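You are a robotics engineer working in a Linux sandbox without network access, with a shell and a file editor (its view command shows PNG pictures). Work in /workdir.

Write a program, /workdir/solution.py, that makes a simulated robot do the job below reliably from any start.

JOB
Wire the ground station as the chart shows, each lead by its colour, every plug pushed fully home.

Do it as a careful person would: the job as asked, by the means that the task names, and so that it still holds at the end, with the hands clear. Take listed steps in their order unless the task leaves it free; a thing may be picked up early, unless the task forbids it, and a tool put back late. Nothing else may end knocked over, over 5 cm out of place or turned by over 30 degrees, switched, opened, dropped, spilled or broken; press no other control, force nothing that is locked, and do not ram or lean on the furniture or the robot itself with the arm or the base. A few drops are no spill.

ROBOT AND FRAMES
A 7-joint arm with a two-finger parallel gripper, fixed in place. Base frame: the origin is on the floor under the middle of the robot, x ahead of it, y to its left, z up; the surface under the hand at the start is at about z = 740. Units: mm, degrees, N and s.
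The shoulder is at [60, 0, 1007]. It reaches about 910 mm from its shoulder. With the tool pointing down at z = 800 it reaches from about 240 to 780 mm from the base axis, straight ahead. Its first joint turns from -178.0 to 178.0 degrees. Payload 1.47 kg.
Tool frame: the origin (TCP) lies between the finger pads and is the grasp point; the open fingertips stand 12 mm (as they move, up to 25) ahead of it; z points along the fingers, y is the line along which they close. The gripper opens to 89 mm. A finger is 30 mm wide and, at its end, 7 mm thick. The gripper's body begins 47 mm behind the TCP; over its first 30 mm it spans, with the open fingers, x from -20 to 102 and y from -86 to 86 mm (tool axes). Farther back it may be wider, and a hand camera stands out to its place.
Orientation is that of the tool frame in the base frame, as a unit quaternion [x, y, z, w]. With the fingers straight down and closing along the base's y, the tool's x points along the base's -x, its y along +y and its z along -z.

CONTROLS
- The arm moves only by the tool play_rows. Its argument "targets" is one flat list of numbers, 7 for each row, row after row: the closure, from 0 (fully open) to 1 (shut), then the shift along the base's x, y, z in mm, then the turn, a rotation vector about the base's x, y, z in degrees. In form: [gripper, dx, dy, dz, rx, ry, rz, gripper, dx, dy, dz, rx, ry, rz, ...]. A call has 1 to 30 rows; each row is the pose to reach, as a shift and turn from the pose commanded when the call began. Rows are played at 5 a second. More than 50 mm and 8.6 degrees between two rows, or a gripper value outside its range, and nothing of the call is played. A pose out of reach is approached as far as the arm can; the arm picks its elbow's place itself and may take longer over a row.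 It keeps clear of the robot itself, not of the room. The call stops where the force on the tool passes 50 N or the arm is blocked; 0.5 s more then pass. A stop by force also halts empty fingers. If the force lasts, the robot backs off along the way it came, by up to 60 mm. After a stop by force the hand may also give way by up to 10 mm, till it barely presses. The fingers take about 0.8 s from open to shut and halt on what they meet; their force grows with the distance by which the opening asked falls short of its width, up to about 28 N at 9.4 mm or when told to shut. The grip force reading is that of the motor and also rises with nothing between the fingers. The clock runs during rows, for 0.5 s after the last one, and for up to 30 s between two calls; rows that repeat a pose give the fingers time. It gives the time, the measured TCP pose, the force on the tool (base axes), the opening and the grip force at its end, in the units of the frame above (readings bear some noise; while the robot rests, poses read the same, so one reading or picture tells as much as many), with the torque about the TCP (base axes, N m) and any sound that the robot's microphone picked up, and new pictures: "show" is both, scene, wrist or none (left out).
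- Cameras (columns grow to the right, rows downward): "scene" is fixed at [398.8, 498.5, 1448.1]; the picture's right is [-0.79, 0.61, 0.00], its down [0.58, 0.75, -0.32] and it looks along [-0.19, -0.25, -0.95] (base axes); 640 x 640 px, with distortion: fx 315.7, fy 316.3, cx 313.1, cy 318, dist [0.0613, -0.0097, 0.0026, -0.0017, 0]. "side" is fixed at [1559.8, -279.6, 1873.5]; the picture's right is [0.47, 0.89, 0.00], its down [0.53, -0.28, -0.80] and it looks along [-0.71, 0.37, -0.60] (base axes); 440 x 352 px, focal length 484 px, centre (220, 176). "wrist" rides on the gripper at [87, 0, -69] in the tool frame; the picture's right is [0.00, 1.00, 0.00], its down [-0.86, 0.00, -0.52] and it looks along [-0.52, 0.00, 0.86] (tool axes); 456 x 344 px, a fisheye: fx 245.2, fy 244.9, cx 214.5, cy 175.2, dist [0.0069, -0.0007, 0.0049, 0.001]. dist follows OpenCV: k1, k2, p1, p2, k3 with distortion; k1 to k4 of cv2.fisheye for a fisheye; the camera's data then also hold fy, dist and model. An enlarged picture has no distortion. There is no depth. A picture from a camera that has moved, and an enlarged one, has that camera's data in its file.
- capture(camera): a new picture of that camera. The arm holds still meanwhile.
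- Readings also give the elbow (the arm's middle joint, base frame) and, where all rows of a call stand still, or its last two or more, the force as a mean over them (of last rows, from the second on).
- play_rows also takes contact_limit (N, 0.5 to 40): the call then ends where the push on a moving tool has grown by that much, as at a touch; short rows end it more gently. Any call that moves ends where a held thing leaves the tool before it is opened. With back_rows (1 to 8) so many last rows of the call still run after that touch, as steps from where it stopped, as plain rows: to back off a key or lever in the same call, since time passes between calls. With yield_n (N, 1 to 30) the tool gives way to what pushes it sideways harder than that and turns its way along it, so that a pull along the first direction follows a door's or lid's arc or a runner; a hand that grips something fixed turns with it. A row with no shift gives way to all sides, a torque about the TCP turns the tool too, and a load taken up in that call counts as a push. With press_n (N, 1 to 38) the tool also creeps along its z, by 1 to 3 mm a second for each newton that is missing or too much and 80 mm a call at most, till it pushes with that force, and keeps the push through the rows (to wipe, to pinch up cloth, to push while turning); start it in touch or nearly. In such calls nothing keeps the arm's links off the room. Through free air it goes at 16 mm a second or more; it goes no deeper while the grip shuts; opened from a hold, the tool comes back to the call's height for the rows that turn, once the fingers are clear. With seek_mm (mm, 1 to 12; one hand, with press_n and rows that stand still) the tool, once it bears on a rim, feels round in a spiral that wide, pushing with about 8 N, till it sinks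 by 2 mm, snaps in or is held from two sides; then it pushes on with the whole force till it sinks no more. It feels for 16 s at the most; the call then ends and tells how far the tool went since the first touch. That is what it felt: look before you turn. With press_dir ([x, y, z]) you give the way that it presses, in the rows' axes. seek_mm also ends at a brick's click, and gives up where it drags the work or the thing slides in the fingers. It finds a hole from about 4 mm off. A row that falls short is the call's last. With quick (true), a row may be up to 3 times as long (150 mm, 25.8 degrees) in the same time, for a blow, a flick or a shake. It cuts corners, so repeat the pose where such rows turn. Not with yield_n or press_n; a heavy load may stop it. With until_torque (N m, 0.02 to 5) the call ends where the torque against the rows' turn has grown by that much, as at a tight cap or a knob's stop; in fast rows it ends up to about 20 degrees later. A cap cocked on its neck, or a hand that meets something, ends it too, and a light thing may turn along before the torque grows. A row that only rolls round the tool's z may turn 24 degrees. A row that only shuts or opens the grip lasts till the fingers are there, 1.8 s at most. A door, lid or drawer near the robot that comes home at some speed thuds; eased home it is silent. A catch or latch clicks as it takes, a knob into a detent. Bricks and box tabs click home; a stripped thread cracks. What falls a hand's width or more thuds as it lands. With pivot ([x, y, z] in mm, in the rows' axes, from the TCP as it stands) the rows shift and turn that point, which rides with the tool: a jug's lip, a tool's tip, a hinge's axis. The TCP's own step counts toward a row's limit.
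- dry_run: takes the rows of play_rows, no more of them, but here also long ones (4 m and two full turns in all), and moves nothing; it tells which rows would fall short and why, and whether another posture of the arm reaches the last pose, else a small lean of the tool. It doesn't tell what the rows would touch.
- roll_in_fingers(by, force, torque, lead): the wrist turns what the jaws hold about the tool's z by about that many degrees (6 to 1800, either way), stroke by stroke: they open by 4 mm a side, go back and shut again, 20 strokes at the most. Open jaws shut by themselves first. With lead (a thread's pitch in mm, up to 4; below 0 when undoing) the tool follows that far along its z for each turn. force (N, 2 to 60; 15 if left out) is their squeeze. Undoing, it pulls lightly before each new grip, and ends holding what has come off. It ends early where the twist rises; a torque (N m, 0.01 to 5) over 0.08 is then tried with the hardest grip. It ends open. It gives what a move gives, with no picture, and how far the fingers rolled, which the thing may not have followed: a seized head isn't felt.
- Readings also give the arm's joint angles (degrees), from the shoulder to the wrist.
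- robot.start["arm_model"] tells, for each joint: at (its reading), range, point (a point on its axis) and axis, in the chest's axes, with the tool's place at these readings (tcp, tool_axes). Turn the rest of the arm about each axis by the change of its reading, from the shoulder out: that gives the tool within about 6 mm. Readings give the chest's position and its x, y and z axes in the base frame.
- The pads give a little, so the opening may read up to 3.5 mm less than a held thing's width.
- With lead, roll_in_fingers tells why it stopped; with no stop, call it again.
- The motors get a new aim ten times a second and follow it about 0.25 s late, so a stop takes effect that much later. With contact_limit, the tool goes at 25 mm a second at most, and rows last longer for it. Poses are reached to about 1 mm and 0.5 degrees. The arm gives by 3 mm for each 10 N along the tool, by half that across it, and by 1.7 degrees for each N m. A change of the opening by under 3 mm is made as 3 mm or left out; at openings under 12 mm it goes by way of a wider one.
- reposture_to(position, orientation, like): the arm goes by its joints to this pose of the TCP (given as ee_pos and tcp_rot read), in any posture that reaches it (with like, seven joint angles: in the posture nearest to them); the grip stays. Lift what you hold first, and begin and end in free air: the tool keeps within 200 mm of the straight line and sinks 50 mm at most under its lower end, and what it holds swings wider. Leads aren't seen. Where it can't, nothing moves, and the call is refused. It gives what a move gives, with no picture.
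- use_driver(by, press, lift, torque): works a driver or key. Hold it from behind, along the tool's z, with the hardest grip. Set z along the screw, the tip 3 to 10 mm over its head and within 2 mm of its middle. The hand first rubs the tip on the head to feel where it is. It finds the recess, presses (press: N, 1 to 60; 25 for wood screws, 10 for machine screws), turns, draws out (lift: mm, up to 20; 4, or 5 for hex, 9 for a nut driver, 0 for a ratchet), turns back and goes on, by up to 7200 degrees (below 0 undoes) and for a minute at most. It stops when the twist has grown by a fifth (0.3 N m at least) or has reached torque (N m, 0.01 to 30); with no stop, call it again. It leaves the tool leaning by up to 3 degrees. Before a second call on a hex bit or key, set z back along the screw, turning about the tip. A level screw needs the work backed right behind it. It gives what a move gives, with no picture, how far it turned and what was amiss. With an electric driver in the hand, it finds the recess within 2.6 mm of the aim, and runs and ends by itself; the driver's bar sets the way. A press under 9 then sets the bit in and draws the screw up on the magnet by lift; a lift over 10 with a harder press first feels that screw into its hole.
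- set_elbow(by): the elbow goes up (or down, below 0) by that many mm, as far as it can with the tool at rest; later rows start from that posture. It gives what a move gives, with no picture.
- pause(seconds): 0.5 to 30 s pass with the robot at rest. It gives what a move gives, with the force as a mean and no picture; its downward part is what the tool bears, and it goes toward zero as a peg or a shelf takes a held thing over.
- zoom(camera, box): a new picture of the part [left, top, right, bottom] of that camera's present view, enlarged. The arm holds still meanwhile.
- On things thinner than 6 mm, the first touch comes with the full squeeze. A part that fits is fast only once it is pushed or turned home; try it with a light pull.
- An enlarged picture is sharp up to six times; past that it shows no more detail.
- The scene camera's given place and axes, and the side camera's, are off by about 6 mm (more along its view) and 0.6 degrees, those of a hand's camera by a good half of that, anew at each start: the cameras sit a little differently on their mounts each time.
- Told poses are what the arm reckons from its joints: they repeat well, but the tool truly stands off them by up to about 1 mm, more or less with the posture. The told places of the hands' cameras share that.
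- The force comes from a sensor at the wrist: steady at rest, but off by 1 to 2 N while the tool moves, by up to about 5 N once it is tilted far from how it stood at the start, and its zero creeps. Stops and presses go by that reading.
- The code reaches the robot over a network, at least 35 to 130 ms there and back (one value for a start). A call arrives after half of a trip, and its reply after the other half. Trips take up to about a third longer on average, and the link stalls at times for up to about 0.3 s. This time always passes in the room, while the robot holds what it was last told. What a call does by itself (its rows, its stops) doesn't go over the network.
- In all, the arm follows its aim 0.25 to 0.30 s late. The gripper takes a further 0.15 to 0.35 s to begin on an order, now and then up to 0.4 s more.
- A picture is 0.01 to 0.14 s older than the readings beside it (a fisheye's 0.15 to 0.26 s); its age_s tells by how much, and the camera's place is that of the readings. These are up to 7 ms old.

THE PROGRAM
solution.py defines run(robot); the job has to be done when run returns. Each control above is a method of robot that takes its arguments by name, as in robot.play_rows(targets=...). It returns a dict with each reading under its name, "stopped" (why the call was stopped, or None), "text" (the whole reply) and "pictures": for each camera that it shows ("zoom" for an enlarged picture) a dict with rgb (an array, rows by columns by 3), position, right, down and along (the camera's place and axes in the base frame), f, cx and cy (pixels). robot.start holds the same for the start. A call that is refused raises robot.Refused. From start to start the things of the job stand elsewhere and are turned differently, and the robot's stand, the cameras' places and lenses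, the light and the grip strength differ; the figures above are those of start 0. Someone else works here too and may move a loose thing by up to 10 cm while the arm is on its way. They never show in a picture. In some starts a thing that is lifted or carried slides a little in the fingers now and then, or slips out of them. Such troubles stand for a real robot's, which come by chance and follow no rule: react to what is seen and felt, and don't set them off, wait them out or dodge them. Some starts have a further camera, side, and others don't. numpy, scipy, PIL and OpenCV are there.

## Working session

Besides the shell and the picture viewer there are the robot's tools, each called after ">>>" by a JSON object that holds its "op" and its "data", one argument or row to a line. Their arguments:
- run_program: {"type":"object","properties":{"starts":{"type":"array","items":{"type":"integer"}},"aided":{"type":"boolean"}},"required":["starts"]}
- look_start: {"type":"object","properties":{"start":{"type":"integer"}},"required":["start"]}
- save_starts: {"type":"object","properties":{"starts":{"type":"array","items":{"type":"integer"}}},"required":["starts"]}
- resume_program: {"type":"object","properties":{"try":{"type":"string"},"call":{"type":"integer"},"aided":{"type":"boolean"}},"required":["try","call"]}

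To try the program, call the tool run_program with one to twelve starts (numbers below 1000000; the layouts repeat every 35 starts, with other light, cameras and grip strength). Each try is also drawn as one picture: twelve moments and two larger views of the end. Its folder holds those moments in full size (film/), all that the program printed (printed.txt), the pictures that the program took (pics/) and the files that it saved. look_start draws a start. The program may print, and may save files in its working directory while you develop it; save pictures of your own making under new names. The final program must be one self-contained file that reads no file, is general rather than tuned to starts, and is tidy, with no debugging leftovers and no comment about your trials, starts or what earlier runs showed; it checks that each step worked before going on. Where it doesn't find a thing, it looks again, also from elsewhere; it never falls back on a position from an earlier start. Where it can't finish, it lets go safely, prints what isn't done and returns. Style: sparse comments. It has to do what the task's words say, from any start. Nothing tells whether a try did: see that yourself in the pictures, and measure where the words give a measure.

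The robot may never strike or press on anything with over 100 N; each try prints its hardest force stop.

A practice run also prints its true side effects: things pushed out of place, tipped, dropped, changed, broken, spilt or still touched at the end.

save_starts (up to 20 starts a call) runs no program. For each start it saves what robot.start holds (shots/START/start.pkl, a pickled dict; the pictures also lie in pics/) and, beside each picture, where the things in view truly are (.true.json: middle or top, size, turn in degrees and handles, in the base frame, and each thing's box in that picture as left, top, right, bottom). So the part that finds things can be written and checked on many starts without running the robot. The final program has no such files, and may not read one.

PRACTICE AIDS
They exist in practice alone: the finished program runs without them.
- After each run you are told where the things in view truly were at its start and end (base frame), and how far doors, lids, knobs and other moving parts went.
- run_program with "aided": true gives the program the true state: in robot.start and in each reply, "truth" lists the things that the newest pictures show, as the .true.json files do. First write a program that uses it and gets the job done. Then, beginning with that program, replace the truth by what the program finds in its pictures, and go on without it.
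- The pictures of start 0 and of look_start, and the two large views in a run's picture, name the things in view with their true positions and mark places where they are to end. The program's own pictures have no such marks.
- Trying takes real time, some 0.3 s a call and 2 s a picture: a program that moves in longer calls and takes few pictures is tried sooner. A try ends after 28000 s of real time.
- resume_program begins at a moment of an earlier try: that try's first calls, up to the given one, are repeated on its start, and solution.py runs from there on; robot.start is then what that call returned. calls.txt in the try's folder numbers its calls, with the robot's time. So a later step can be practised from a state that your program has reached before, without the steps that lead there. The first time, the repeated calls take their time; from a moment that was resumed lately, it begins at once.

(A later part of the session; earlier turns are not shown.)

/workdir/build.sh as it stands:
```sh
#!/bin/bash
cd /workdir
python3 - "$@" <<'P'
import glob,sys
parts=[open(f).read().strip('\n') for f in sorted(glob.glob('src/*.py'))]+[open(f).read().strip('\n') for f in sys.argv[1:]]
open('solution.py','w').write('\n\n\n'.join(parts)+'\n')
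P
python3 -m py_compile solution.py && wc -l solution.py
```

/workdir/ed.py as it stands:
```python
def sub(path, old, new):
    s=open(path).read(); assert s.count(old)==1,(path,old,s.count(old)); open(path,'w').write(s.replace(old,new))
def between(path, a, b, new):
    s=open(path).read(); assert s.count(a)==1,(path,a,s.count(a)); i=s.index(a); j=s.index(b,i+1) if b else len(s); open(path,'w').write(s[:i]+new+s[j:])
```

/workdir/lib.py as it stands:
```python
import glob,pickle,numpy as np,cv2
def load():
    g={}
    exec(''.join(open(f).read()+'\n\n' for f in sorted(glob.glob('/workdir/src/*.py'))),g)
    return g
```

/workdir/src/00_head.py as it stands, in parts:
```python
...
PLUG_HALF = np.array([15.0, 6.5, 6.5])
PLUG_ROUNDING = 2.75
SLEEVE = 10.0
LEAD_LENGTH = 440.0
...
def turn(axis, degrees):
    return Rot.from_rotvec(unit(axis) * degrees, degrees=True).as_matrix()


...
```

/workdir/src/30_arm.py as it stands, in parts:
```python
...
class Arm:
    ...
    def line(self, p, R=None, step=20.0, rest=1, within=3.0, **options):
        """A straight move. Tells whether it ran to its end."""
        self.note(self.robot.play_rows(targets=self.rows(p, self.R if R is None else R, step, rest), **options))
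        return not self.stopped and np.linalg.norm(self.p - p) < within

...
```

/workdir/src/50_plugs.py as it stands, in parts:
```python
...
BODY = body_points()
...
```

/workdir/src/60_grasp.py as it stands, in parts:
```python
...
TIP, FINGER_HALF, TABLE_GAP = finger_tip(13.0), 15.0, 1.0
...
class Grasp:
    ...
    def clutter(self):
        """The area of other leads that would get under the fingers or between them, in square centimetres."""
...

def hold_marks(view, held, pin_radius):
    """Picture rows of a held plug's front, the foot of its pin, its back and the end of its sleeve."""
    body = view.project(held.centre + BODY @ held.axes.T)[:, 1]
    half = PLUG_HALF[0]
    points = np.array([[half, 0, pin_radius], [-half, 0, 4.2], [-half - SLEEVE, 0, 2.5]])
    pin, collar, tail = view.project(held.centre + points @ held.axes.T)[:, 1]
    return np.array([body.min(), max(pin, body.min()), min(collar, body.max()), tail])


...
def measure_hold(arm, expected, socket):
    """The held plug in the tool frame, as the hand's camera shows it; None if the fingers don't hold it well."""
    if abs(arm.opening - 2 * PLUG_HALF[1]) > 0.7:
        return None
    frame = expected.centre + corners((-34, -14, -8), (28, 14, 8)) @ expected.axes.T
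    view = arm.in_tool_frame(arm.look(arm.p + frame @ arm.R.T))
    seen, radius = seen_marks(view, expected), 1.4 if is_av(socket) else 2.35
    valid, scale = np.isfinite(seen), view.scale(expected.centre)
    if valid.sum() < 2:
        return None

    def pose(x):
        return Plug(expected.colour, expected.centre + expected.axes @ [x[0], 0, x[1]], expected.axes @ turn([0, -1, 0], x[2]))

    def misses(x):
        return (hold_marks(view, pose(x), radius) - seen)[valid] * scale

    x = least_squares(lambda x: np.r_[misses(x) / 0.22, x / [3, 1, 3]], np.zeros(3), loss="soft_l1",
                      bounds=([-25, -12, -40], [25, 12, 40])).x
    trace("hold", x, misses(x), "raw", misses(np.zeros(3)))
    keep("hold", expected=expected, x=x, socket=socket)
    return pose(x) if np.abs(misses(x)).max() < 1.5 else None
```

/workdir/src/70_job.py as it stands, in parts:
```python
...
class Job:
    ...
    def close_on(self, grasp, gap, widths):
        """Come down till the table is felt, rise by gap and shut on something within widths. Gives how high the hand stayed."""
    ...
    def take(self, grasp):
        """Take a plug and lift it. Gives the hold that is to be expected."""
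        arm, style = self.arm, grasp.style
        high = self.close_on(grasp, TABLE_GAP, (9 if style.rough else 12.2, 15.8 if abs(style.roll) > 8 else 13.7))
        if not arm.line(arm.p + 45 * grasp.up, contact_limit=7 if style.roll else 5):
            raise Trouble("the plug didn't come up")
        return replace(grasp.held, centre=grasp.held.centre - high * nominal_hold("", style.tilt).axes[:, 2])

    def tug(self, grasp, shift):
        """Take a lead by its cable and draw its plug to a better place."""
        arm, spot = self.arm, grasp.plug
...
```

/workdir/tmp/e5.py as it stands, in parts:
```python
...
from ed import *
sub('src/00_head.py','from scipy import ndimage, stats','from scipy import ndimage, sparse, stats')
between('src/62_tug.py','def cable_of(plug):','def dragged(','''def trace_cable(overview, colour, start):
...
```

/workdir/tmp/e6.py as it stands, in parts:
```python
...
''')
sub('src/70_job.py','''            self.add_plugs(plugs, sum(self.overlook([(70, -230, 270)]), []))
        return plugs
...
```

View /workdir/tmp/m.png

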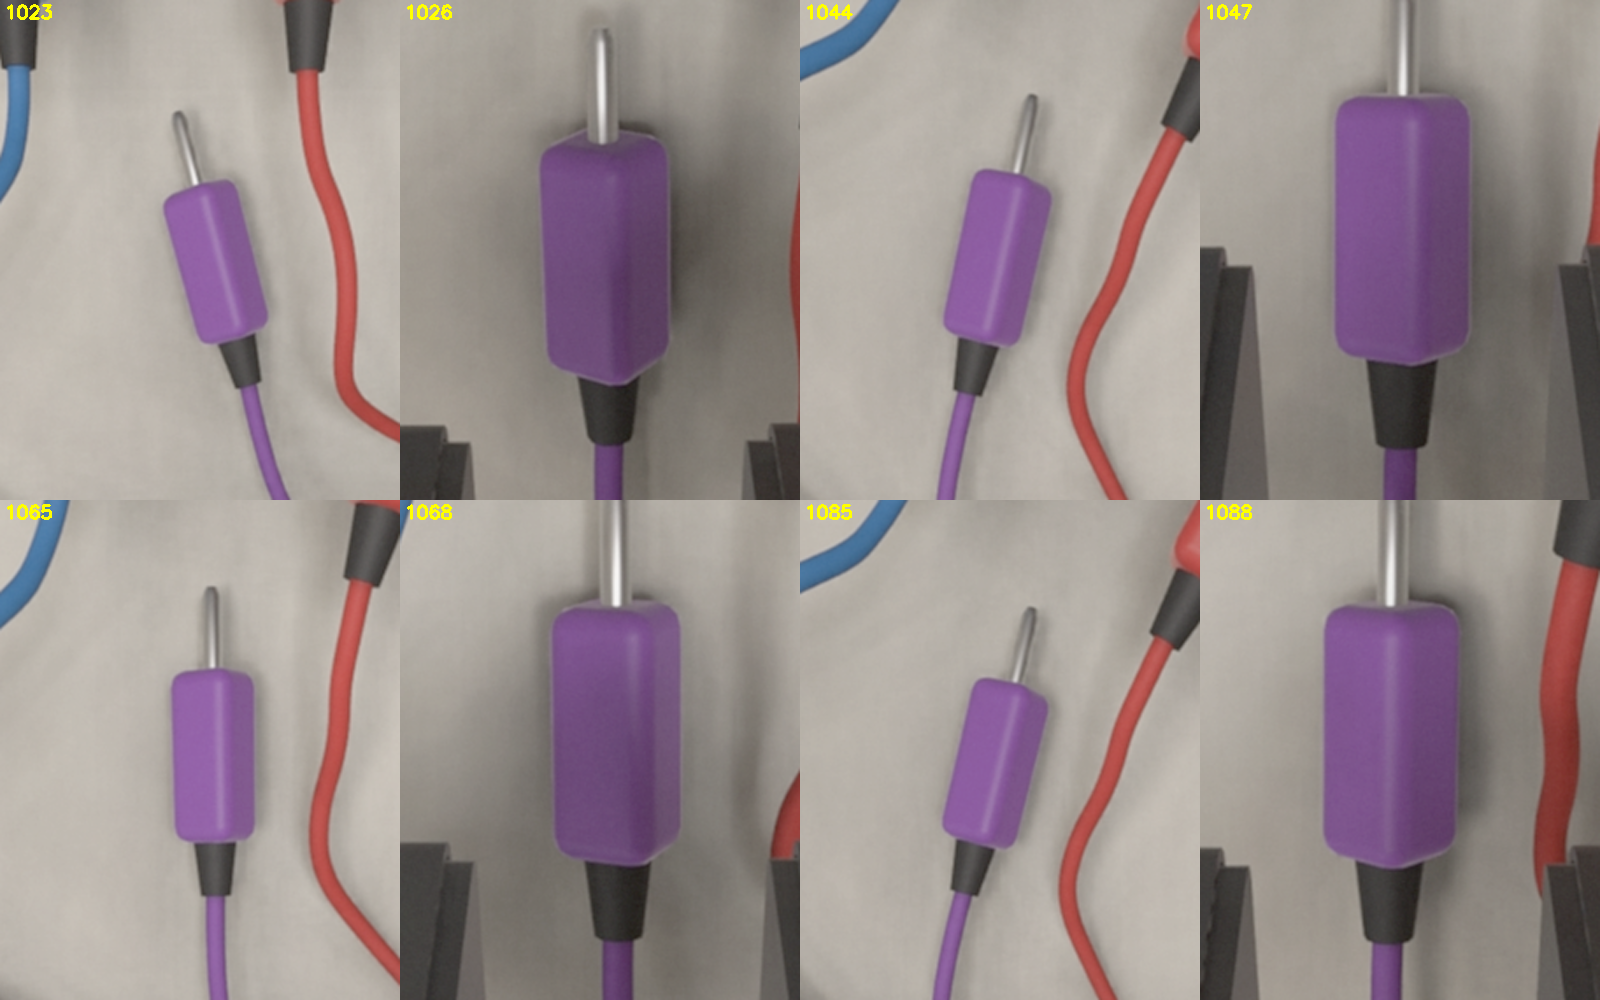

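```bash
cd /workdir && for r in runs/01[0-5]*; do python3 rs.py $r 2>/dev/null | grep -E " o1[4-9]\.| o13\.[89]| o2[0-9]" | sed "s|^|${r#runs/} |" | cut -c1-150; done; grep -h "^. opening" runs/01[0-5]*/trace.txt | wc -l
```

```text
012_start4 #377 orange 4 nograsp t-0.74 o14.5 !fingers didn't shut on plug 
013_start22 #206 purple 9 nograsp t1.08 o18.2 !fingers didn't shut on what 
013_start27 #107 orange 8 nograsp notug t-2.47 o15.2 laid[309,-95,6]
013_start27 #513 blue 2 nograsp t-0.28 o14.1 !fingers didn't shut on what 
013_start31 #341 orange 4 nograsp notug t-0.46 o14.9 laid[-45,-95,6]
013_start34 #222 orange 4 nograsp t0.38 o18.3 !fingers didn't shut on what 
013_start34 #244 orange 4 nograsp t0.39 o18.3 !fingers didn't shut on what 
013_start34 #266 orange 4 nograsp t0.44 o18.3 !fingers didn't shut on what 
013_start34 #288 orange 4 nograsp t0.11 o17.7 !fingers didn't shut on what 
013_start34 #309 purple 9 nograsp notug t0.08 o13.9 laid[,221,-125,6]
013_start7 #143 purple 9 nograsp notug t1.04 o14.4 laid[,272,-155,6]
015_start22 #1021 purple 7 (10,0,0,0,0) c0.0/0.0 t1.08 o17.9 !fingers didn't shut on what 
015_start22 #1042 purple 7 (28,0,0,0,0) c0.7/0.0 t0.79 o17.9 !fingers didn't shut on what 
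015_start22 #1063 purple 7 (19,-8,0,0,0) c0.7/0.0 t0.76 o16.6 !fingers didn't shut on what 
015_start22 #1083 purple 7 (19,8,0,0,0) c0.7/0.0 t0.73 o18.2 !fingers didn't shut on what 
015_start3 #97 yellow 1 (0,14,180,22,0) c7.9/0.38 notug t3.64 o14.1 laid[,6,-145,6]
015_start34 #111 purple 9 (10,20,0,-8,0) c6.7/0.0 notug t-0.25 o13.9 laid[,223,-115,6]
283
```

```bash
cd /workdir && cat > tmp/e7.py <<'E'
import sys; sys.path.insert(0,'/workdir')
from ed import *
sub('src/00_head.py','PLUG_ROUNDING = 2.75\n','PLUG_DIAGONAL, PLUG_ROUNDING = 18.4, 2.75\n')
sub('src/60_grasp.py','''def hold_marks(view, held, pin_radius):''','''def hold_marks(view, held, pin_radius, roll):''')
sub('src/60_grasp.py','''held.centre + BODY @ held.axes.T)[:, 1]''','''held.centre + BODY @ (held.axes @ turn([1, 0, 0], roll)).T)[:, 1]''')
sub('src/60_grasp.py','''    if abs(arm.opening - 2 * PLUG_HALF[1]) > 0.7:
        return None
''','''    if not 2 * PLUG_HALF[1] - 0.7 < arm.opening < PLUG_DIAGONAL + 0.3:
        return None
    roll = np.degrees(np.arcsin(min(arm.opening / PLUG_DIAGONAL, 1))) - 45
''')
sub('src/60_grasp.py','hold_marks(view, pose(x), radius)','hold_marks(view, pose(x), radius, roll)')
between('src/70_job.py','''        """Take a plug and lift it.''','''        if not arm.line(arm.p + 45''','''        """Take a plug and lift it. Gives the hold that is to be expected.

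        The fingers stay wider on a plug that rests on an edge, but also on one that has a cable beside it.
        """
        arm, style = self.arm, grasp.style
        widest = PLUG_DIAGONAL + 0.3 if grasp.clutter() < 0.15 else 15.8 if abs(style.roll) > 8 else 13.7
        high = self.close_on(grasp, TABLE_GAP, (9 if style.rough else 12.2, widest))
        high -= max(arm.opening / 2 - PLUG_HALF[1], 0)
''')
E
python3 tmp/e7.py && ./build.sh debug.py
```

```text
1790 solution.py
```

>>> {"op": "run_program", "data": {
  "starts": [5,22,1,2,6,9]
}}

```text
start 5: the program ran to its end; ended at 905 s after 567 calls; force stops 0; side effects: none; picture: runs/016_start5/film.png
truly, at the start (base frame, mm): red lead middle [290.0, 291.0, 743.0]; red plug middle [48.0, 305.0, 746.0], turned 87.0 degrees; red plug middle [532.0, 277.0, 746.0], turned -93.0 degrees; yellow lead middle [482.0, 404.0, 744.0]; yellow plug middle [245.0, 468.0, 747.0], turned 73.0 degrees; yellow plug middle [721.0, 352.0, 746.0], turned -102.0 degrees; blue lead middle [364.0, 336.0, 743.0]; blue plug middle [122.0, 325.0, 746.0], turned 93.0 degrees; blue plug middle [606.0, 347.0, 746.0], turned -87.0 degrees; orange lead middle [407.0, 441.0, 743.0]; orange plug middle [165.0, 434.0, 747.0], turned 98.0 degrees; orange plug middle [649.0, 431.0, 746.0], turned -92.0 degrees; purple lead middle [248.0, 446.0, 743.0]; purple plug middle [5.0, 468.0, 746.0], turned 85.0 degrees; purple plug middle [492.0, 424.0, 746.0], turned -95.0 degrees
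truly, at the end (base frame, mm): red lead middle [168.0, 353.0, 758.0]; red plug middle [80.0, 475.0, 780.0], turned 0.0 degrees; red plug middle [260.0, 475.0, 780.0], turned 0.0 degrees; yellow lead middle [297.0, 385.0, 762.0]; yellow plug middle [130.0, 477.0, 780.0], turned 34.0 degrees; yellow plug middle [384.0, 477.0, 780.0], turned 0.0 degrees; blue lead middle [325.0, 357.0, 759.0]; blue plug middle [212.0, 475.0, 780.0], turned 0.0 degrees; blue plug middle [432.0, 475.0, 780.0], turned 0.0 degrees; orange lead middle [437.0, 368.0, 756.0]; orange plug middle [308.0, 475.0, 780.0], turned 0.0 degrees; orange plug middle [562.0, 475.0, 780.0], turned 0.0 degrees; purple lead middle [495.0, 370.0, 760.0]; purple plug middle [480.0, 476.0, 780.0], turned 0.0 degrees; purple plug middle [612.0, 477.0, 780.0], turned 0.0 degrees
All leads are plugged in as the chart shows.

start 22: the program ran to its end; ended at 831 s after 515 calls; force stops 0; side effects: none; picture: runs/016_start22/film.png
truly, at the start (base frame, mm): red lead middle [153.0, 468.0, 744.0]; red plug middle [-81.0, 410.0, 746.0], turned 100.0 degrees; red plug middle [389.0, 499.0, 746.0], turned -100.0 degrees; yellow lead middle [400.0, 378.0, 743.0]; yellow plug middle [156.0, 358.0, 746.0], turned 95.0 degrees; yellow plug middle [644.0, 399.0, 746.0], turned -85.0 degrees; blue lead middle [184.0, 453.0, 745.0]; blue plug middle [-55.0, 491.0, 746.0], turned 89.0 degrees; blue plug middle [421.0, 403.0, 746.0], turned -99.0 degrees; orange lead middle [303.0, 446.0, 743.0]; orange plug middle [68.0, 501.0, 746.0], turned 80.0 degrees; orange plug middle [542.0, 411.0, 746.0], turned -90.0 degrees; purple lead middle [249.0, 449.0, 748.0]; purple plug middle [17.0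, 414.0, 746.0], turned 77.0 degrees; purple plug middle [481.0, 467.0, 748.0], turned -109.0 degrees
truly, at the end (base frame, mm): red lead middle [164.0, 434.0, 759.0]; red plug middle [30.0, 525.0, 780.0], turned 0.0 degrees; red plug middle [210.0, 525.0, 780.0], turned 29.0 degrees; yellow lead middle [240.0, 426.0, 760.0]; yellow plug middle [80.0, 527.0, 780.0], turned 1.0 degrees; yellow plug middle [334.0, 527.0, 780.0], turned 0.0 degrees; blue lead middle [236.0, 430.0, 759.0]; blue plug middle [162.0, 524.0, 780.0], turned 0.0 degrees; blue plug middle [381.0, 524.0, 781.0], turned -1.0 degrees; orange lead middle [375.0, 414.0, 755.0]; orange plug middle [258.0, 525.0, 780.0], turned 0.0 degrees; orange plug middle [512.0, 525.0, 780.0], turned -1.0 degrees; purple lead middle [439.0, 432.0, 758.0]; purple plug middle [430.0, 527.0, 780.0], turned 0.0 degrees; purple plug middle [562.0, 527.0, 780.0], turned 0.0 degrees
All leads are plugged in as the chart shows.

start 1: the program ran to its end; ended at 890 s after 543 calls; force stops 0; side effects: none; picture: runs/016_start1/film.png
truly, at the start (base frame, mm): red lead middle [242.0, -314.0, 743.0]; red plug middle [255.0, -72.0, 746.0], turned -3.0 degrees; red plug middle [228.0, -556.0, 746.0], turned 177.0 degrees; yellow lead middle [296.0, -388.0, 744.0]; yellow plug middle [320.0, -145.0, 746.0], turned -11.0 degrees; yellow plug middle [297.0, -632.0, 746.0], turned -179.0 degrees; blue lead middle [285.0, -217.0, 743.0]; blue plug middle [264.0, 25.0, 746.0], turned 4.0 degrees; blue plug middle [306.0, -459.0, 746.0], turned -175.0 degrees; orange lead middle [361.0, -432.0, 743.0]; orange plug middle [377.0, -189.0, 746.0], turned -4.0 degrees; orange plug middle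 [344.0, -674.0, 746.0], turned 176.0 degrees; purple lead middle [392.0, -258.0, 743.0]; purple plug middle [381.0, -13.0, 746.0], turned 3.0 degrees; purple plug middle [402.0, -503.0, 746.0], turned -178.0 degrees
truly, at the end (base frame, mm): red lead middle [303.0, -173.0, 758.0]; red plug middle [425.0, -80.0, 780.0], turned -90.0 degrees; red plug middle [425.0, -260.0, 780.0], turned -90.0 degrees; yellow lead middle [312.0, -257.0, 761.0]; yellow plug middle [427.0, -130.0, 780.0], turned -90.0 degrees; yellow plug middle [427.0, -384.0, 780.0], turned -90.0 degrees; blue lead middle [312.0, -303.0, 759.0]; blue plug middle [425.0, -212.0, 780.0], turned -90.0 degrees; blue plug middle [425.0, -432.0, 780.0], turned -90.0 degrees; orange lead middle [330.0, -460.0, 755.0]; orange plug middle [425.0, -308.0, 780.0], turned -90.0 degrees; orange plug middle [425.0, -562.0, 780.0], turned -90.0 degrees; purple lead middle [304.0, -526.0, 756.0]; purple plug middle [426.0, -480.0, 780.0], turned -90.0 degrees; purple plug middle [427.0, -612.0, 780.0], turned -90.0 degrees
All leads are plugged in as the chart shows.

start 2: the program ran to its end; ended at 703 s after 437 calls; force stops 0; side effects: none; picture: runs/016_start2/film.png
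truly, at the start (base frame, mm): red lead middle [255.0, 359.0, 743.0]; red plug middle [13.0, 371.0, 746.0], turned 85.0 degrees; red plug middle [498.0, 350.0, 746.0], turned -93.0 degrees; yellow lead middle [379.0, 382.0, 743.0]; yellow plug middle [134.0, 375.0, 746.0], turned 95.0 degrees; yellow plug middle [623.0, 388.0, 746.0], turned -88.0 degrees; blue lead middle [146.0, 433.0, 743.0]; blue plug middle [-95.0, 460.0, 746.0], turned 86.0 degrees; blue plug middle [387.0, 405.0, 746.0], turned -96.0 degrees; orange lead middle [336.0, 417.0, 745.0]; orange plug middle [105.0, 347.0, 747.0], turned 110.0 degrees; orange plug middle [575.0, 446.0, 746.0], turned -89.0 degrees; purple lead middle [190.0, 475.0, 744.0]; purple plug middle [-41.0, 408.0, 747.0], turned 109.0 degrees; purple plug middle [430.0, 485.0, 746.0], turned -87.0 degrees
truly, at the end (base frame, mm): red lead middle [196.0, 471.0, 772.0]; red plug middle [30.0, 525.0, 780.0], turned 1.0 degrees; red plug middle [210.0, 525.0, 780.0], turned 1.0 degrees; yellow lead middle [209.0, 412.0, 758.0]; yellow plug middle [80.0, 527.0, 780.0], turned 0.0 degrees; yellow plug middle [334.0, 527.0, 780.0], turned 0.0 degrees; blue lead middle [272.0, 407.0, 758.0]; blue plug middle [162.0, 524.0, 780.0], turned 0.0 degrees; blue plug middle [382.0, 525.0, 780.0], turned 0.0 degrees; orange lead middle [400.0, 430.0, 754.0]; orange plug middle [258.0, 525.0, 780.0], turned 0.0 degrees; orange plug middle [512.0, 525.0, 779.0], turned 98.0 degrees; purple lead middle [423.0, 456.0, 763.0]; purple plug middle [430.0, 527.0, 780.0], turned 0.0 degrees; purple plug middle [562.0, 527.0, 780.0], turned -1.0 degrees
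All leads are plugged in as the chart shows.

start 6: the program ran to its end; ended at 952 s after 577 calls; force stops 0; side effects: none; picture: runs/016_start6/film.png
truly, at the start (base frame, mm): red lead middle [206.0, 332.0, 743.0]; red plug middle [-37.0, 331.0, 746.0], turned 90.0 degrees; red plug middle [449.0, 332.0, 746.0], turned -90.0 degrees; yellow lead middle [431.0, 438.0, 743.0]; yellow plug middle [195.0, 501.0, 747.0], turned 76.0 degrees; yellow plug middle [670.0, 387.0, 746.0], turned -104.0 degrees; blue lead middle [252.0, 423.0, 743.0]; blue plug middle [10.0, 434.0, 746.0], turned 87.0 degrees; blue plug middle [495.0, 412.0, 746.0], turned -93.0 degrees; orange lead middle [346.0, 469.0, 744.0]; orange plug middle [107.0, 437.0, 749.0], turned 104.0 degrees; orange plug middle [585.0, 449.0, 746.0], turned -104.0 degrees; purple lead middle [198.0, 487.0, 743.0]; purple plug middle [-46.0, 484.0, 746.0], turned 92.0 degrees; purple plug middle [443.0, 491.0, 746.0], turned -94.0 degrees
truly, at the end (base frame, mm): red lead middle [159.0, 420.0, 758.0]; red plug middle [30.0, 525.0, 780.0], turned 0.0 degrees; red plug middle [210.0, 525.0, 780.0], turned 0.0 degrees; yellow lead middle [202.0, 412.0, 759.0]; yellow plug middle [80.0, 527.0, 780.0], turned 0.0 degrees; yellow plug middle [334.0, 527.0, 780.0], turned 0.0 degrees; blue lead middle [286.0, 411.0, 760.0]; blue plug middle [162.0, 525.0, 780.0], turned 0.0 degrees; blue plug middle [382.0, 525.0, 780.0], turned 0.0 degrees; orange lead middle [372.0, 414.0, 759.0]; orange plug middle [258.0, 525.0, 780.0], turned 0.0 degrees; orange plug middle [512.0, 525.0, 780.0], turned 0.0 degrees; purple lead middle [444.0, 426.0, 758.0]; purple plug middle [430.0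, 527.0, 780.0], turned 0.0 degrees; purple plug middle [562.0, 527.0, 780.0], turned 0.0 degrees
All leads are plugged in as the chart shows.

start 9: the program ran to its end; ended at 893 s after 550 calls; force stops 0; side effects: none; picture: runs/016_start9/film.png
truly, at the start (base frame, mm): red lead middle [293.0, 279.0, 743.0]; red plug middle [50.0, 283.0, 746.0], turned 89.0 degrees; red plug middle [535.0, 275.0, 746.0], turned -91.0 degrees; yellow lead middle [476.0, 348.0, 743.0]; yellow plug middle [233.0, 327.0, 746.0], turned 94.0 degrees; yellow plug middle [719.0, 377.0, 746.0], turned -85.0 degrees; blue lead middle [319.0, 359.0, 744.0]; blue plug middle [77.0, 381.0, 746.0], turned 85.0 degrees; blue plug middle [560.0, 331.0, 747.0], turned -94.0 degrees; orange lead middle [404.0, 389.0, 743.0]; orange plug middle [161.0, 389.0, 746.0], turned 88.0 degrees; orange plug middle [646.0, 404.0, 746.0], turned -85.0 degrees; purple lead middle [272.0, 429.0, 743.0]; purple plug middle [28.0, 449.0, 746.0], turned 84.0 degrees; purple plug middle [515.0, 438.0, 746.0], turned -79.0 degrees
truly, at the end (base frame, mm): red lead middle [222.0, 380.0, 759.0]; red plug middle [80.0, 475.0, 780.0], turned 1.0 degrees; red plug middle [260.0, 475.0, 780.0], turned 1.0 degrees; yellow lead middle [263.0, 368.0, 756.0]; yellow plug middle [130.0, 477.0, 780.0], turned 0.0 degrees; yellow plug middle [384.0, 477.0, 780.0], turned 0.0 degrees; blue lead middle [288.0, 373.0, 758.0]; blue plug middle [211.0, 474.0, 780.0], turned -1.0 degrees; blue plug middle [432.0, 475.0, 780.0], turned 0.0 degrees; orange lead middle [431.0, 363.0, 757.0]; orange plug middle [308.0, 475.0, 780.0], turned 0.0 degrees; orange plug middle [562.0, 475.0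, 780.0], turned 0.0 degrees; purple lead middle [516.0, 361.0, 761.0]; purple plug middle [480.0, 477.0, 780.0], turned 0.0 degrees; purple plug middle [612.0, 477.0, 780.0], turned 0.0 degrees
All leads are plugged in as the chart shows.
```

```bash
cd /workdir && python3 rs.py runs/016_*
```

```text
== runs/016_start1 13
#149 purple 7 (19,0,-24,0,4) c5.8/0.64 tug(8,([163,-111]),([117,-26]),([59,-82])) t8.72 !something is in way of finge
#166 purple 7 (0,14,180,22,0) c6.2/0.0 tug(8,([162,-110]),([195,-43]),([137,-101])) t0.21 o3.3 TUG
#435 blue 6 (37,0,0,0,0) c6.9/1.47 tug(1,([116,-156]),([-61,-51]),([110,-172])) t0.51 o3.3 TUG
#462 blue 6 (10,0,0,0,0) c0.0/0.0 t0.48 o12.9 IN reseat 5 1.12 [-27.2   6.4   9. ]  real 1116 s, cpu 60 s, sim 890 s
== runs/016_start2 10
#390 blue 2 (10,0,0,0,0) c0.0/0.0 t0.18 o12.7 IN real 977 s, cpu 42 s, sim 703 s
== runs/016_start22 12
#29 purple 9 (47,8,12,0,0) c1.0/0.0 t0.51 o13.1 x IN
#205 orange 8 (0,0,180,12,0) c3.4/0.06 t1.11 o13.1 no way to no way to no way to laid[,332,-185,6]
#232 blue 6 (10,0,0,0,4) c4.0/0.67 t-0.22 o14.1 !fingers didn't shut on what 
#416 blue 6 (10,0,0,0,4) c2.3/0.25 t1.48 o13.1 x IN
#466 blue 2 (10,0,0,0,0) c0.3/0.0 t0.88 o12.8 IN real 1286 s, cpu 48 s, sim 831 s
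== runs/016_start5 15
#28 orange 4 (10,0,12,0,4) c3.3/0.19 t6.74 !something is in way of finge
#89 orange 4 (0,8,180,22,0) c8.9/0.93 tug(13,([182,-105]),([179,-16]),([91,-64])) t-0.49 o3.2 TUG
#273 yellow 1 (28,-14,-12,0,0) c6.8/0.0 tug(4,([61,-70]),([24,-137]),([34,-93])) !cable can't be taken there
#286 yellow 1 (28,-14,-12,0,0) c6.8/0.0 tug(7,([61,-70]),([21,-138]),([32,-93])) !cable can't be taken there
#299 yellow 1 (28,-14,-12,0,0) c6.8/0.0 tug(11,([142,-100]),([-27,29]),([-71,-22])) !cable can't be taken there
#353 yellow 1 (47,-8,-12,0,0) c3.0/0.0 tug(9,([121,-123]),([122,-67]),([63,-88])) t-0.71 o13.2 x IN
#485 red 3 (10,0,0,0,0) c0.0/0.0 t-0.42 o13.2 IN reseat 5 0.55 [ -7.1 -31.5  10.3]  real 1187 s, cpu 67 s, sim 905 s
== runs/016_start6 15
#29 yellow 1 (47,-8,-12,0,0) c5.4/0.79 tug(6,([147,-90]),([117,-108]),([130,-99])) t3.44 o13.7 !fingers didn't shut on what 
#49 yellow 1 (28,-8,-12,0,0) c5.5/0.94 tug(6,([146,-87]),([120,-104]),([129,-97])) t0.31 o3.1 TUG
#285 blue 6 (10,0,0,0,4) c4.9/0.89 tug(2,([193,-171]),([-139.,-16]),([181.,-175])) t0.31 o3.1 TUG
#351 yellow 1 (47,0,-12,0,0) c7.5/1.46 tug(2,([196,-134]),([99,-67]),([214,-145])) t0.41 o3.1 TUG
#376 yellow 1 (0,0,0,22,0) c4.8/0.0 tug(1,([260,-180]),([98,-17]),([293,-181])) t0.31 o2.9 TUG missing p
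#529 orange 8 (47,0,0,0,0) c0.3/0.01 t-0.02 o12.7 IN real 1257 s, cpu 63 s, sim 952 s
== runs/016_start9 15
#148 yellow 5 (10,0,0,0,4) c4.5/0.78 t6.18 !something is in way of finge
#165 yellow 5 (19,0,12,0,4) c6.1/0.87 tug(10,([-9,-124]),([-198,-24]),([89,-150])) t5.54 !something is in way of finge
#182 yellow 5 (19,0,-12,0,4) c6.1/0.88 tug(10,([-9,-126]),([-198,-24]),([88,-150])) t0.61 o3.2 TUG
#208 yellow 5 (10,0,0,0,4) c2.9/0.38 t5.68 !something is in way of finge
#476 orange 4 (0,0,0,-17,0) c4.7/0.04 tug(1,([-29,-107]),([48,-35]),([-23.,-120])) t0.51 o2.8 TUG
#502 orange 4 (10,0,0,0,0) c0.0/0.0 t0.28 o12.9 IN real 1206 s, cpu 58 s, sim 893 s
```

>>> {"op": "run_program", "data": {
  "starts": [10,11,12,13,14,16]
}}

```text
start 10: the program ran to its end; ended at 1232 s after 711 calls; force stops 0; side effects: none; picture: runs/017_start10/film.png
truly, at the start (base frame, mm): red lead middle [255.0, 345.0, 743.0]; red plug middle [13.0, 364.0, 746.0], turned 86.0 degrees; red plug middle [497.0, 325.0, 746.0], turned -95.0 degrees; yellow lead middle [436.0, 411.0, 743.0]; yellow plug middle [193.0, 382.0, 746.0], turned 96.0 degrees; yellow plug middle [679.0, 440.0, 746.0], turned -83.0 degrees; blue lead middle [149.0, 411.0, 743.0]; blue plug middle [-93.0, 426.0, 746.0], turned 87.0 degrees; blue plug middle [387.0, 372.0, 747.0], turned -109.0 degrees; orange lead middle [386.0, 505.0, 743.0]; orange plug middle [143.0, 498.0, 746.0], turned 92.0 degrees; orange plug middle [628.0, 512.0, 746.0], turned -88.0 degrees; purple lead middle [247.0, 448.0, 743.0]; purple plug middle [2.0, 448.0, 746.0], turned 90.0 degrees; purple plug middle [492.0, 449.0, 746.0], turned -90.0 degrees
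truly, at the end (base frame, mm): red lead middle [167.0, 424.0, 758.0]; red plug middle [30.0, 524.0, 780.0], turned 1.0 degrees; red plug middle [210.0, 525.0, 780.0], turned 1.0 degrees; yellow lead middle [235.0, 428.0, 754.0]; yellow plug middle [80.0, 527.0, 780.0], turned 0.0 degrees; yellow plug middle [334.0, 527.0, 780.0], turned 0.0 degrees; blue lead middle [234.0, 431.0, 761.0]; blue plug middle [162.0, 524.0, 780.0], turned -1.0 degrees; blue plug middle [382.0, 525.0, 780.0], turned 0.0 degrees; orange lead middle [380.0, 419.0, 755.0]; orange plug middle [258.0, 525.0, 780.0], turned -1.0 degrees; orange plug middle [512.0, 525.0, 780.0], turned -125.0 degrees; purple lead middle [442.0, 426.0, 759.0]; purple plug middle [430.0, 527.0, 780.0], turned 0.0 degrees; purple plug middle [562.0, 527.0, 780.0], turned 0.0 degrees
All leads are plugged in as the chart shows.

start 11: the program ran to its end; ended at 881 s after 526 calls; force stops 0; side effects: none; picture: runs/017_start11/film.png
truly, at the start (base frame, mm): red lead middle [83.0, 383.0, 743.0]; red plug middle [-160.0, 387.0, 746.0], turned 89.0 degrees; red plug middle [326.0, 379.0, 746.0], turned -91.0 degrees; yellow lead middle [238.0, 425.0, 743.0]; yellow plug middle [-6.0, 406.0, 746.0], turned 94.0 degrees; yellow plug middle [482.0, 444.0, 746.0], turned -86.0 degrees; blue lead middle [96.0, 449.0, 743.0]; blue plug middle [-147.0, 453.0, 746.0], turned 89.0 degrees; blue plug middle [338.0, 445.0, 746.0], turned -91.0 degrees; orange lead middle [229.0, 474.0, 743.0]; orange plug middle [-13.0, 472.0, 746.0], turned 91.0 degrees; orange plug middle [472.0, 476.0, 746.0], turned -90.0 degrees; purple lead middle [174.0, 550.0, 743.0]; purple plug middle [-71.0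, 544.0, 746.0], turned 92.0 degrees; purple plug middle [419.0, 557.0, 746.0], turned -88.0 degrees
truly, at the end (base frame, mm): red lead middle [20.0, 453.0, 757.0]; red plug middle [-70.0, 575.0, 780.0], turned 0.0 degrees; red plug middle [110.0, 575.0, 780.0], turned 0.0 degrees; yellow lead middle [148.0, 493.0, 764.0]; yellow plug middle [-20.0, 577.0, 780.0], turned 0.0 degrees; yellow plug middle [234.0, 577.0, 780.0], turned 0.0 degrees; blue lead middle [164.0, 458.0, 758.0]; blue plug middle [62.0, 575.0, 780.0], turned 0.0 degrees; blue plug middle [282.0, 574.0, 781.0], turned 1.0 degrees; orange lead middle [292.0, 463.0, 756.0]; orange plug middle [158.0, 575.0, 780.0], turned 0.0 degrees; orange plug middle [412.0, 575.0, 780.0], turned 0.0 degrees; purple lead middle [343.0, 491.0, 762.0]; purple plug middle [329.0, 577.0, 780.0], turned -1.0 degrees; purple plug middle [462.0, 577.0, 780.0], turned 0.0 degrees
All leads are plugged in as the chart shows.

start 12: the program ran to its end; ended at 987 s after 553 calls; force stops 0; side effects: none; picture: runs/017_start12/film.png
truly, at the start (base frame, mm): red lead middle [237.0, -238.0, 743.0]; red plug middle [246.0, 4.0, 746.0], turned -2.0 degrees; red plug middle [229.0, -481.0, 746.0], turned 178.0 degrees; yellow lead middle [263.0, -443.0, 743.0]; yellow plug middle [256.0, -200.0, 746.0], turned 9.0 degrees; yellow plug middle [247.0, -688.0, 746.0], turned 176.0 degrees; blue lead middle [290.0, -338.0, 743.0]; blue plug middle [281.0, -95.0, 746.0], turned 2.0 degrees; blue plug middle [299.0, -580.0, 746.0], turned -178.0 degrees; orange lead middle [349.0, -425.0, 743.0]; orange plug middle [387.0, -185.0, 746.0], turned -9.0 degrees; orange plug middle [312.0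, -665.0, 746.0], turned 171.0 degrees; purple lead middle [394.0, -297.0, 743.0]; purple plug middle [404.0, -52.0, 746.0], turned -2.0 degrees; purple plug middle [385.0, -542.0, 746.0], turned 178.0 degrees
truly, at the end (base frame, mm): red lead middle [303.0, -171.0, 757.0]; red plug middle [425.0, -80.0, 780.0], turned -90.0 degrees; red plug middle [425.0, -260.0, 780.0], turned -90.0 degrees; yellow lead middle [355.0, -312.0, 765.0]; yellow plug middle [427.0, -130.0, 780.0], turned -89.0 degrees; yellow plug middle [427.0, -384.0, 780.0], turned -90.0 degrees; blue lead middle [307.0, -319.0, 758.0]; blue plug middle [425.0, -212.0, 780.0], turned -90.0 degrees; blue plug middle [425.0, -432.0, 780.0], turned -90.0 degrees; orange lead middle [336.0, -464.0, 755.0]; orange plug middle [425.0, -308.0, 780.0], turned -90.0 degrees; orange plug middle [425.0, -562.0, 780.0], turned -90.0 degrees; purple lead middle [312.0, -513.0, 754.0]; purple plug middle [427.0, -480.0, 780.0], turned -91.0 degrees; purple plug middle [427.0, -612.0, 780.0], turned -90.0 degrees
All leads are plugged in as the chart shows.

start 13: the program ran to its end; ended at 1004 s after 622 calls; force stops 0; side effects: none; picture: runs/017_start13/film.png
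truly, at the start (base frame, mm): red lead middle [248.0, 339.0, 743.0]; red plug middle [5.0, 338.0, 746.0], turned 90.0 degrees; red plug middle [491.0, 341.0, 746.0], turned -90.0 degrees; yellow lead middle [334.0, 365.0, 743.0]; yellow plug middle [89.0, 356.0, 746.0], turned 92.0 degrees; yellow plug middle [579.0, 374.0, 746.0], turned -88.0 degrees; blue lead middle [175.0, 508.0, 743.0]; blue plug middle [-68.0, 514.0, 746.0], turned 89.0 degrees; blue plug middle [418.0, 503.0, 746.0], turned -91.0 degrees; orange lead middle [426.0, 471.0, 743.0]; orange plug middle [185.0, 445.0, 746.0], turned 96.0 degrees; orange plug middle [668.0, 497.0, 746.0], turned -84.0 degrees; purple lead middle [243.0, 466.0, 743.0]; purple plug middle [0.0, 434.0, 746.0], turned 97.0 degrees; purple plug middle [486.0, 497.0, 746.0], turned -83.0 degrees
truly, at the end (base frame, mm): red lead middle [197.0, 465.0, 773.0]; red plug middle [31.0, 524.0, 780.0], turned 3.0 degrees; red plug middle [211.0, 524.0, 780.0], turned 3.0 degrees; yellow lead middle [216.0, 412.0, 756.0]; yellow plug middle [80.0, 526.0, 780.0], turned 0.0 degrees; yellow plug middle [334.0, 527.0, 780.0], turned 0.0 degrees; blue lead middle [218.0, 460.0, 757.0]; blue plug middle [162.0, 525.0, 780.0], turned 0.0 degrees; blue plug middle [382.0, 525.0, 780.0], turned -1.0 degrees; orange lead middle [396.0, 431.0, 761.0]; orange plug middle [258.0, 525.0, 780.0], turned 51.0 degrees; orange plug middle [512.0, 525.0, 780.0], turned 0.0 degrees; purple lead middle [423.0, 454.0, 762.0]; purple plug middle [429.0, 527.0, 780.0], turned -1.0 degrees; purple plug middle [562.0, 527.0, 780.0], turned 0.0 degrees
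All leads are plugged in as the chart shows.

start 14: the program ran to its end; ended at 733 s after 474 calls; force stops 0; side effects: none; picture: runs/017_start14/film.png
truly, at the start (base frame, mm): red lead middle [204.0, 383.0, 745.0]; red plug middle [-31.0, 323.0, 746.0], turned 104.0 degrees; red plug middle [440.0, 441.0, 746.0], turned -79.0 degrees; yellow lead middle [388.0, 296.0, 743.0]; yellow plug middle [144.0, 311.0, 746.0], turned 87.0 degrees; yellow plug middle [633.0, 281.0, 746.0], turned -94.0 degrees; blue lead middle [260.0, 405.0, 743.0]; blue plug middle [26.0, 467.0, 746.0], turned 75.0 degrees; blue plug middle [498.0, 358.0, 746.0], turned -96.0 degrees; orange lead middle [447.0, 424.0, 743.0]; orange plug middle [206.0, 439.0, 746.0], turned 96.0 degrees; orange plug middle [689.0, 405.0, 746.0], turned -94.0 degrees; purple lead middle [367.0, 405.0, 744.0]; purple plug middle [122.0, 406.0, 746.0], turned 90.0 degrees; purple plug middle [612.0, 400.0, 746.0], turned -91.0 degrees
truly, at the end (base frame, mm): red lead middle [247.0, 417.0, 774.0]; red plug middle [81.0, 474.0, 780.0], turned 3.0 degrees; red plug middle [261.0, 474.0, 780.0], turned 3.0 degrees; yellow lead middle [272.0, 365.0, 756.0]; yellow plug middle [130.0, 477.0, 780.0], turned 0.0 degrees; yellow plug middle [384.0, 477.0, 780.0], turned 0.0 degrees; blue lead middle [271.0, 409.0, 761.0]; blue plug middle [212.0, 475.0, 780.0], turned -180.0 degrees; blue plug middle [432.0, 475.0, 780.0], turned -1.0 degrees; orange lead middle [440.0, 384.0, 756.0]; orange plug middle [308.0, 475.0, 780.0], turned 0.0 degrees; orange plug middle [562.0, 475.0, 780.0], turned 0.0 degrees; purple lead middle [473.0, 406.0, 762.0]; purple plug middle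 [479.0, 477.0, 780.0], turned -2.0 degrees; purple plug middle [612.0, 477.0, 780.0], turned -1.0 degrees
All leads are plugged in as the chart shows.

start 16: the program ran to its end; ended at 840 s after 532 calls; force stops 0; side effects: none; picture: runs/017_start16/film.png
truly, at the start (base frame, mm): red lead middle [182.0, 390.0, 743.0]; red plug middle [-57.0, 352.0, 746.0], turned 93.0 degrees; red plug middle [422.0, 430.0, 746.0], turned -81.0 degrees; yellow lead middle [327.0, 329.0, 743.0]; yellow plug middle [83.0, 308.0, 746.0], turned 97.0 degrees; yellow plug middle [572.0, 340.0, 746.0], turned -88.0 degrees; blue lead middle [145.0, 333.0, 743.0]; blue plug middle [-97.0, 308.0, 746.0], turned 96.0 degrees; blue plug middle [386.0, 357.0, 746.0], turned -84.0 degrees; orange lead middle [273.0, 372.0, 743.0]; orange plug middle [31.0, 379.0, 747.0], turned 83.0 degrees; orange plug middle [516.0, 371.0, 746.0], turned -90.0 degrees; purple lead middle [351.0, 458.0, 743.0]; purple plug middle [106.0, 457.0, 746.0], turned 90.0 degrees; purple plug middle [596.0, 458.0, 746.0], turned -90.0 degrees
truly, at the end (base frame, mm): red lead middle [135.0, 360.0, 757.0]; red plug middle [30.0, 475.0, 780.0], turned 0.0 degrees; red plug middle [210.0, 475.0, 780.0], turned 0.0 degrees; yellow lead middle [241.0, 381.0, 763.0]; yellow plug middle [80.0, 477.0, 780.0], turned 0.0 degrees; yellow plug middle [334.0, 477.0, 780.0], turned 0.0 degrees; blue lead middle [272.0, 358.0, 757.0]; blue plug middle [162.0, 475.0, 780.0], turned 0.0 degrees; blue plug middle [382.0, 475.0, 780.0], turned 0.0 degrees; orange lead middle [409.0, 370.0, 758.0]; orange plug middle [258.0, 475.0, 780.0], turned 1.0 degrees; orange plug middle [512.0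, 475.0, 780.0], turned 1.0 degrees; purple lead middle [459.0, 369.0, 756.0]; purple plug middle [430.0, 477.0, 780.0], turned 0.0 degrees; purple plug middle [562.0, 477.0, 780.0], turned 0.0 degrees
All leads are plugged in as the chart shows.
```

```bash
cd /workdir && python3 rs.py runs/017_*; ls runs/017_start14/film; grep inspect runs/017_start14/trace.txt runs/017_start13/trace.txt | cut -d: -f2 | tr '\n' ' '; python3 ortho.py runs/017_start14
```

```text
== runs/017_start10 19
#280 orange 4 (10,14,180,0,0) c5.3/0.0 notug t1.12 o14.4 laid[-52,-85,6]
#349 orange 8 (0,20,0,0,0) c5.4/0.01 tug(8,([113.,-116]),([-138,21]),([266,-61])) t-0.98 o14.4 laid[,352,-135,6]
#415 blue 2 (10,0,0,0,0) c0.3/0.0 t0.38 o12.9 x x x x x IN
#505 blue 6 (10,0,0,0,0) c10.0/5.14 tug(13,([-114.,-118]),([29,26]),([160,-160])) t0.21 o2.3 TUG
#530 blue 6 (10,0,0,0,0) c10.0/5.1 tug(11,([-21,-163]),([-205,78]),([-47,-137])) t3.81 o0.0 !fingers didn't shut on what 
#550 blue 6 (10,0,0,0,0) c10.0/5.07 tug(15,([-18,-162]),([-206,74]),([-46,-137])) t3.61 o0.0 !fingers didn't shut on what 
#570 blue 6 (10,0,0,0,0) c10.0/5.06 tug(16,([-113,-103]),([24,31]),([152,-161.])) t0.31 o2.3 TUG
#595 blue 6 (10,0,0,0,0) c10.0/4.93 tug(10,([6,-157]),([-208,71]),([-52.,-129])) t3.61 o0.0 !fingers didn't shut on what 
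#615 blue 6 (10,0,0,0,0) c10.0/4.85 tug(14,([-99,-76.]),([39,-4]),([156,-161])) t3.71 o2.0 TUG
#640 blue 6 (10,0,0,0,0) c10.0/4.89 tug(20,([-99,-110]),([-17,36]),([135,-158])) t0.11 o2.3 TUG
#665 blue 6 (10,0,0,0,4) c3.0/0.41 t0.18 o12.9 IN real 1473 s, cpu 108 s, sim 1232 s
== runs/017_start11 13
#112 purple 9 (37,14,12,0,0) c6.4/0.0 notug t-0.99 o13.7 laid[,310,-155,6]
#140 purple 9 (47,0,0,0,0) c0.1/0.0 t-0.12 o13.3 x IN
#438 orange 4 (0,0,0,-17,0) c8.7/1.06 tug(3,([-53,-123]),([139.,-16]),([38,-134])) !cable can't be taken there
#451 orange 4 (0,0,0,-17,0) c8.7/1.05 tug(3,([25,-134]),([153,45]),([54,-115])) t-0.09 o3.2 TUG! CAUGHT [160.3 -89.9  82.8] [-1.9  
#479 orange 4 (10,0,0,0,0) c0.0/0.01 t-0.12 o13.0 IN real 1019 s, cpu 62 s, sim 880 s
== runs/017_start12 15
#150 purple 7 (47,-8,0,0,0) c3.4/0.21 t12.86 !something is in way of finge
#167 purple 7 (47,0,-12,0,0) c4.2/0.52 tug(9,([216.,-116]),([179,-18.]),([123.,-89])) t13.25 !something is in way of finge
#185 purple 7 (37,-8,-12,0,0) c4.5/0.69 tug(9,([216,-116]),([179,-18]),([122,-89])) t13.19 !something is in way of finge
#246 purple 7 (19,-8,-12,0,0) c6.2/1.08 tug(10,([215,-117]),([139,-13.]),([82,-80])) t0.51 o3.3 TUG
#271 purple 7 (10,0,0,0,0) c0.0/0.01 t0.38 o12.8 !purple lead got caught or sl
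#503 orange 8 (47,0,12,0,0) c0.7/0.0 t0.35 o13.2 IN real 1070 s, cpu 58 s, sim 987 s
== runs/017_start13 18
#150 purple 7 (10,0,-12,0,0) c1.2/0.22 t9.44 !something is in way of finge
#167 purple 7 (10,0,0,0,4) c1.6/0.07 t9.28 !something is in way of finge
#227 purple 7 (10,8,0,0,0) c1.9/0.37 t8.97 !something is in way of finge
#244 blue 6 (28,8,24,0,0) c3.4/0.0 t2.07 o13.6 x x x IN
#347 purple 7 (10,-8,0,0,0) c1.8/0.35 tug(5,([165.,-113]),([217,-34]),([158,-110])) t12.84 !something is in way of finge
#364 blue 2 (10,-8,24,0,0) c2.4/0.0 t14.96 !something is in way of finge CAUGHT [-222.2  -32.9   44.8] [-0.
#426 purple 7 (19,0,-12,0,4) c4.2/0.39 tug(3,([126,-104]),([215,-45]),([157,-112])) !cable can't be taken there
#478 orange 4 (0,0,180,12,0) c4.4/0.03 t0.51 o12.8 laid[,-12,-125,6]
#546 purple 7 (37,0,0,0,0) c2.7/0.45 tug(1,([-1,-83]),([68.,-42]),([15,-99])) t0.41 o2.8 TUG CAUGHT [  64.8 -125.    85.4] [-1.
#575 purple 7 (10,0,0,0,0) c0.0/0.0 t0.28 o12.8 IN real 1120 s, cpu 66 s, sim 1004 s
== runs/017_start14 11
#272 purple 9 (47,8,0,0,0) c0.6/0.0 t-0.23 o13.3 x IN
#401 blue 2 (10,-8,12,0,0) c1.0/0.0 t-0.01 o13.9 !blue lead got caught or slip
#427 blue 2 (10,0,0,0,0) c0.0/0.0 t0.18 o13.6 IN real 897 s, cpu 43 s, sim 733 s
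== runs/017_start16 13
#277 purple 9 (0,26,0,0,0) c6.8/0.0 notug t-0.66 o0.0 !fingers didn't shut on what 
#334 purple 9 (19,26,12,12,0) c9.3/0.0 notug t-0.21 o14.3 !plug didn't come up
#356 purple 9 (47,8,12,0,0) c1.7/0.0 t-0.06 o13.3 x IN
#412 purple 7 (19,-14,0,0,0) c6.4/0.0 tug(6,([169.,-103.]),([209,-68.]),([161,-98])) t0.21 o3.1 TUG! CAUGHT [ 303.8 -143.9   84.7] [-0.
#482 purple 7 (10,0,0,0,0) c0.0/0.0 t0.38 o12.9 IN real 1014 s, cpu 60 s, sim 840 s
00_0s.png
01_32s.png
02_73s.png
03_99s.png
04_134s.png
05_169s.png
06_241s.png
07_302s.png
08_377s.png
09_468s.png
10_655s.png
11_733s.png
. inspect 0 0.7 . inspect 1 -0.0 . inspect 2 0.1 . inspect 3 1.2 . inspect 4 0.1 . inspect 5 0.1 . inspect 6 -0.1 . inspect 7 0.5 . inspect 8 0.2 . inspect 9 0.1 . inspect 0 0.7 . inspect 1 0.8 . inspect 2 0.3 . inspect 3 0.9 . inspect 4 0.5 . inspect 5 1.3 . inspect 6 0.1 . inspect 7 0.5 . inspect 8 2.0 . inspect 9 0.8 11
```

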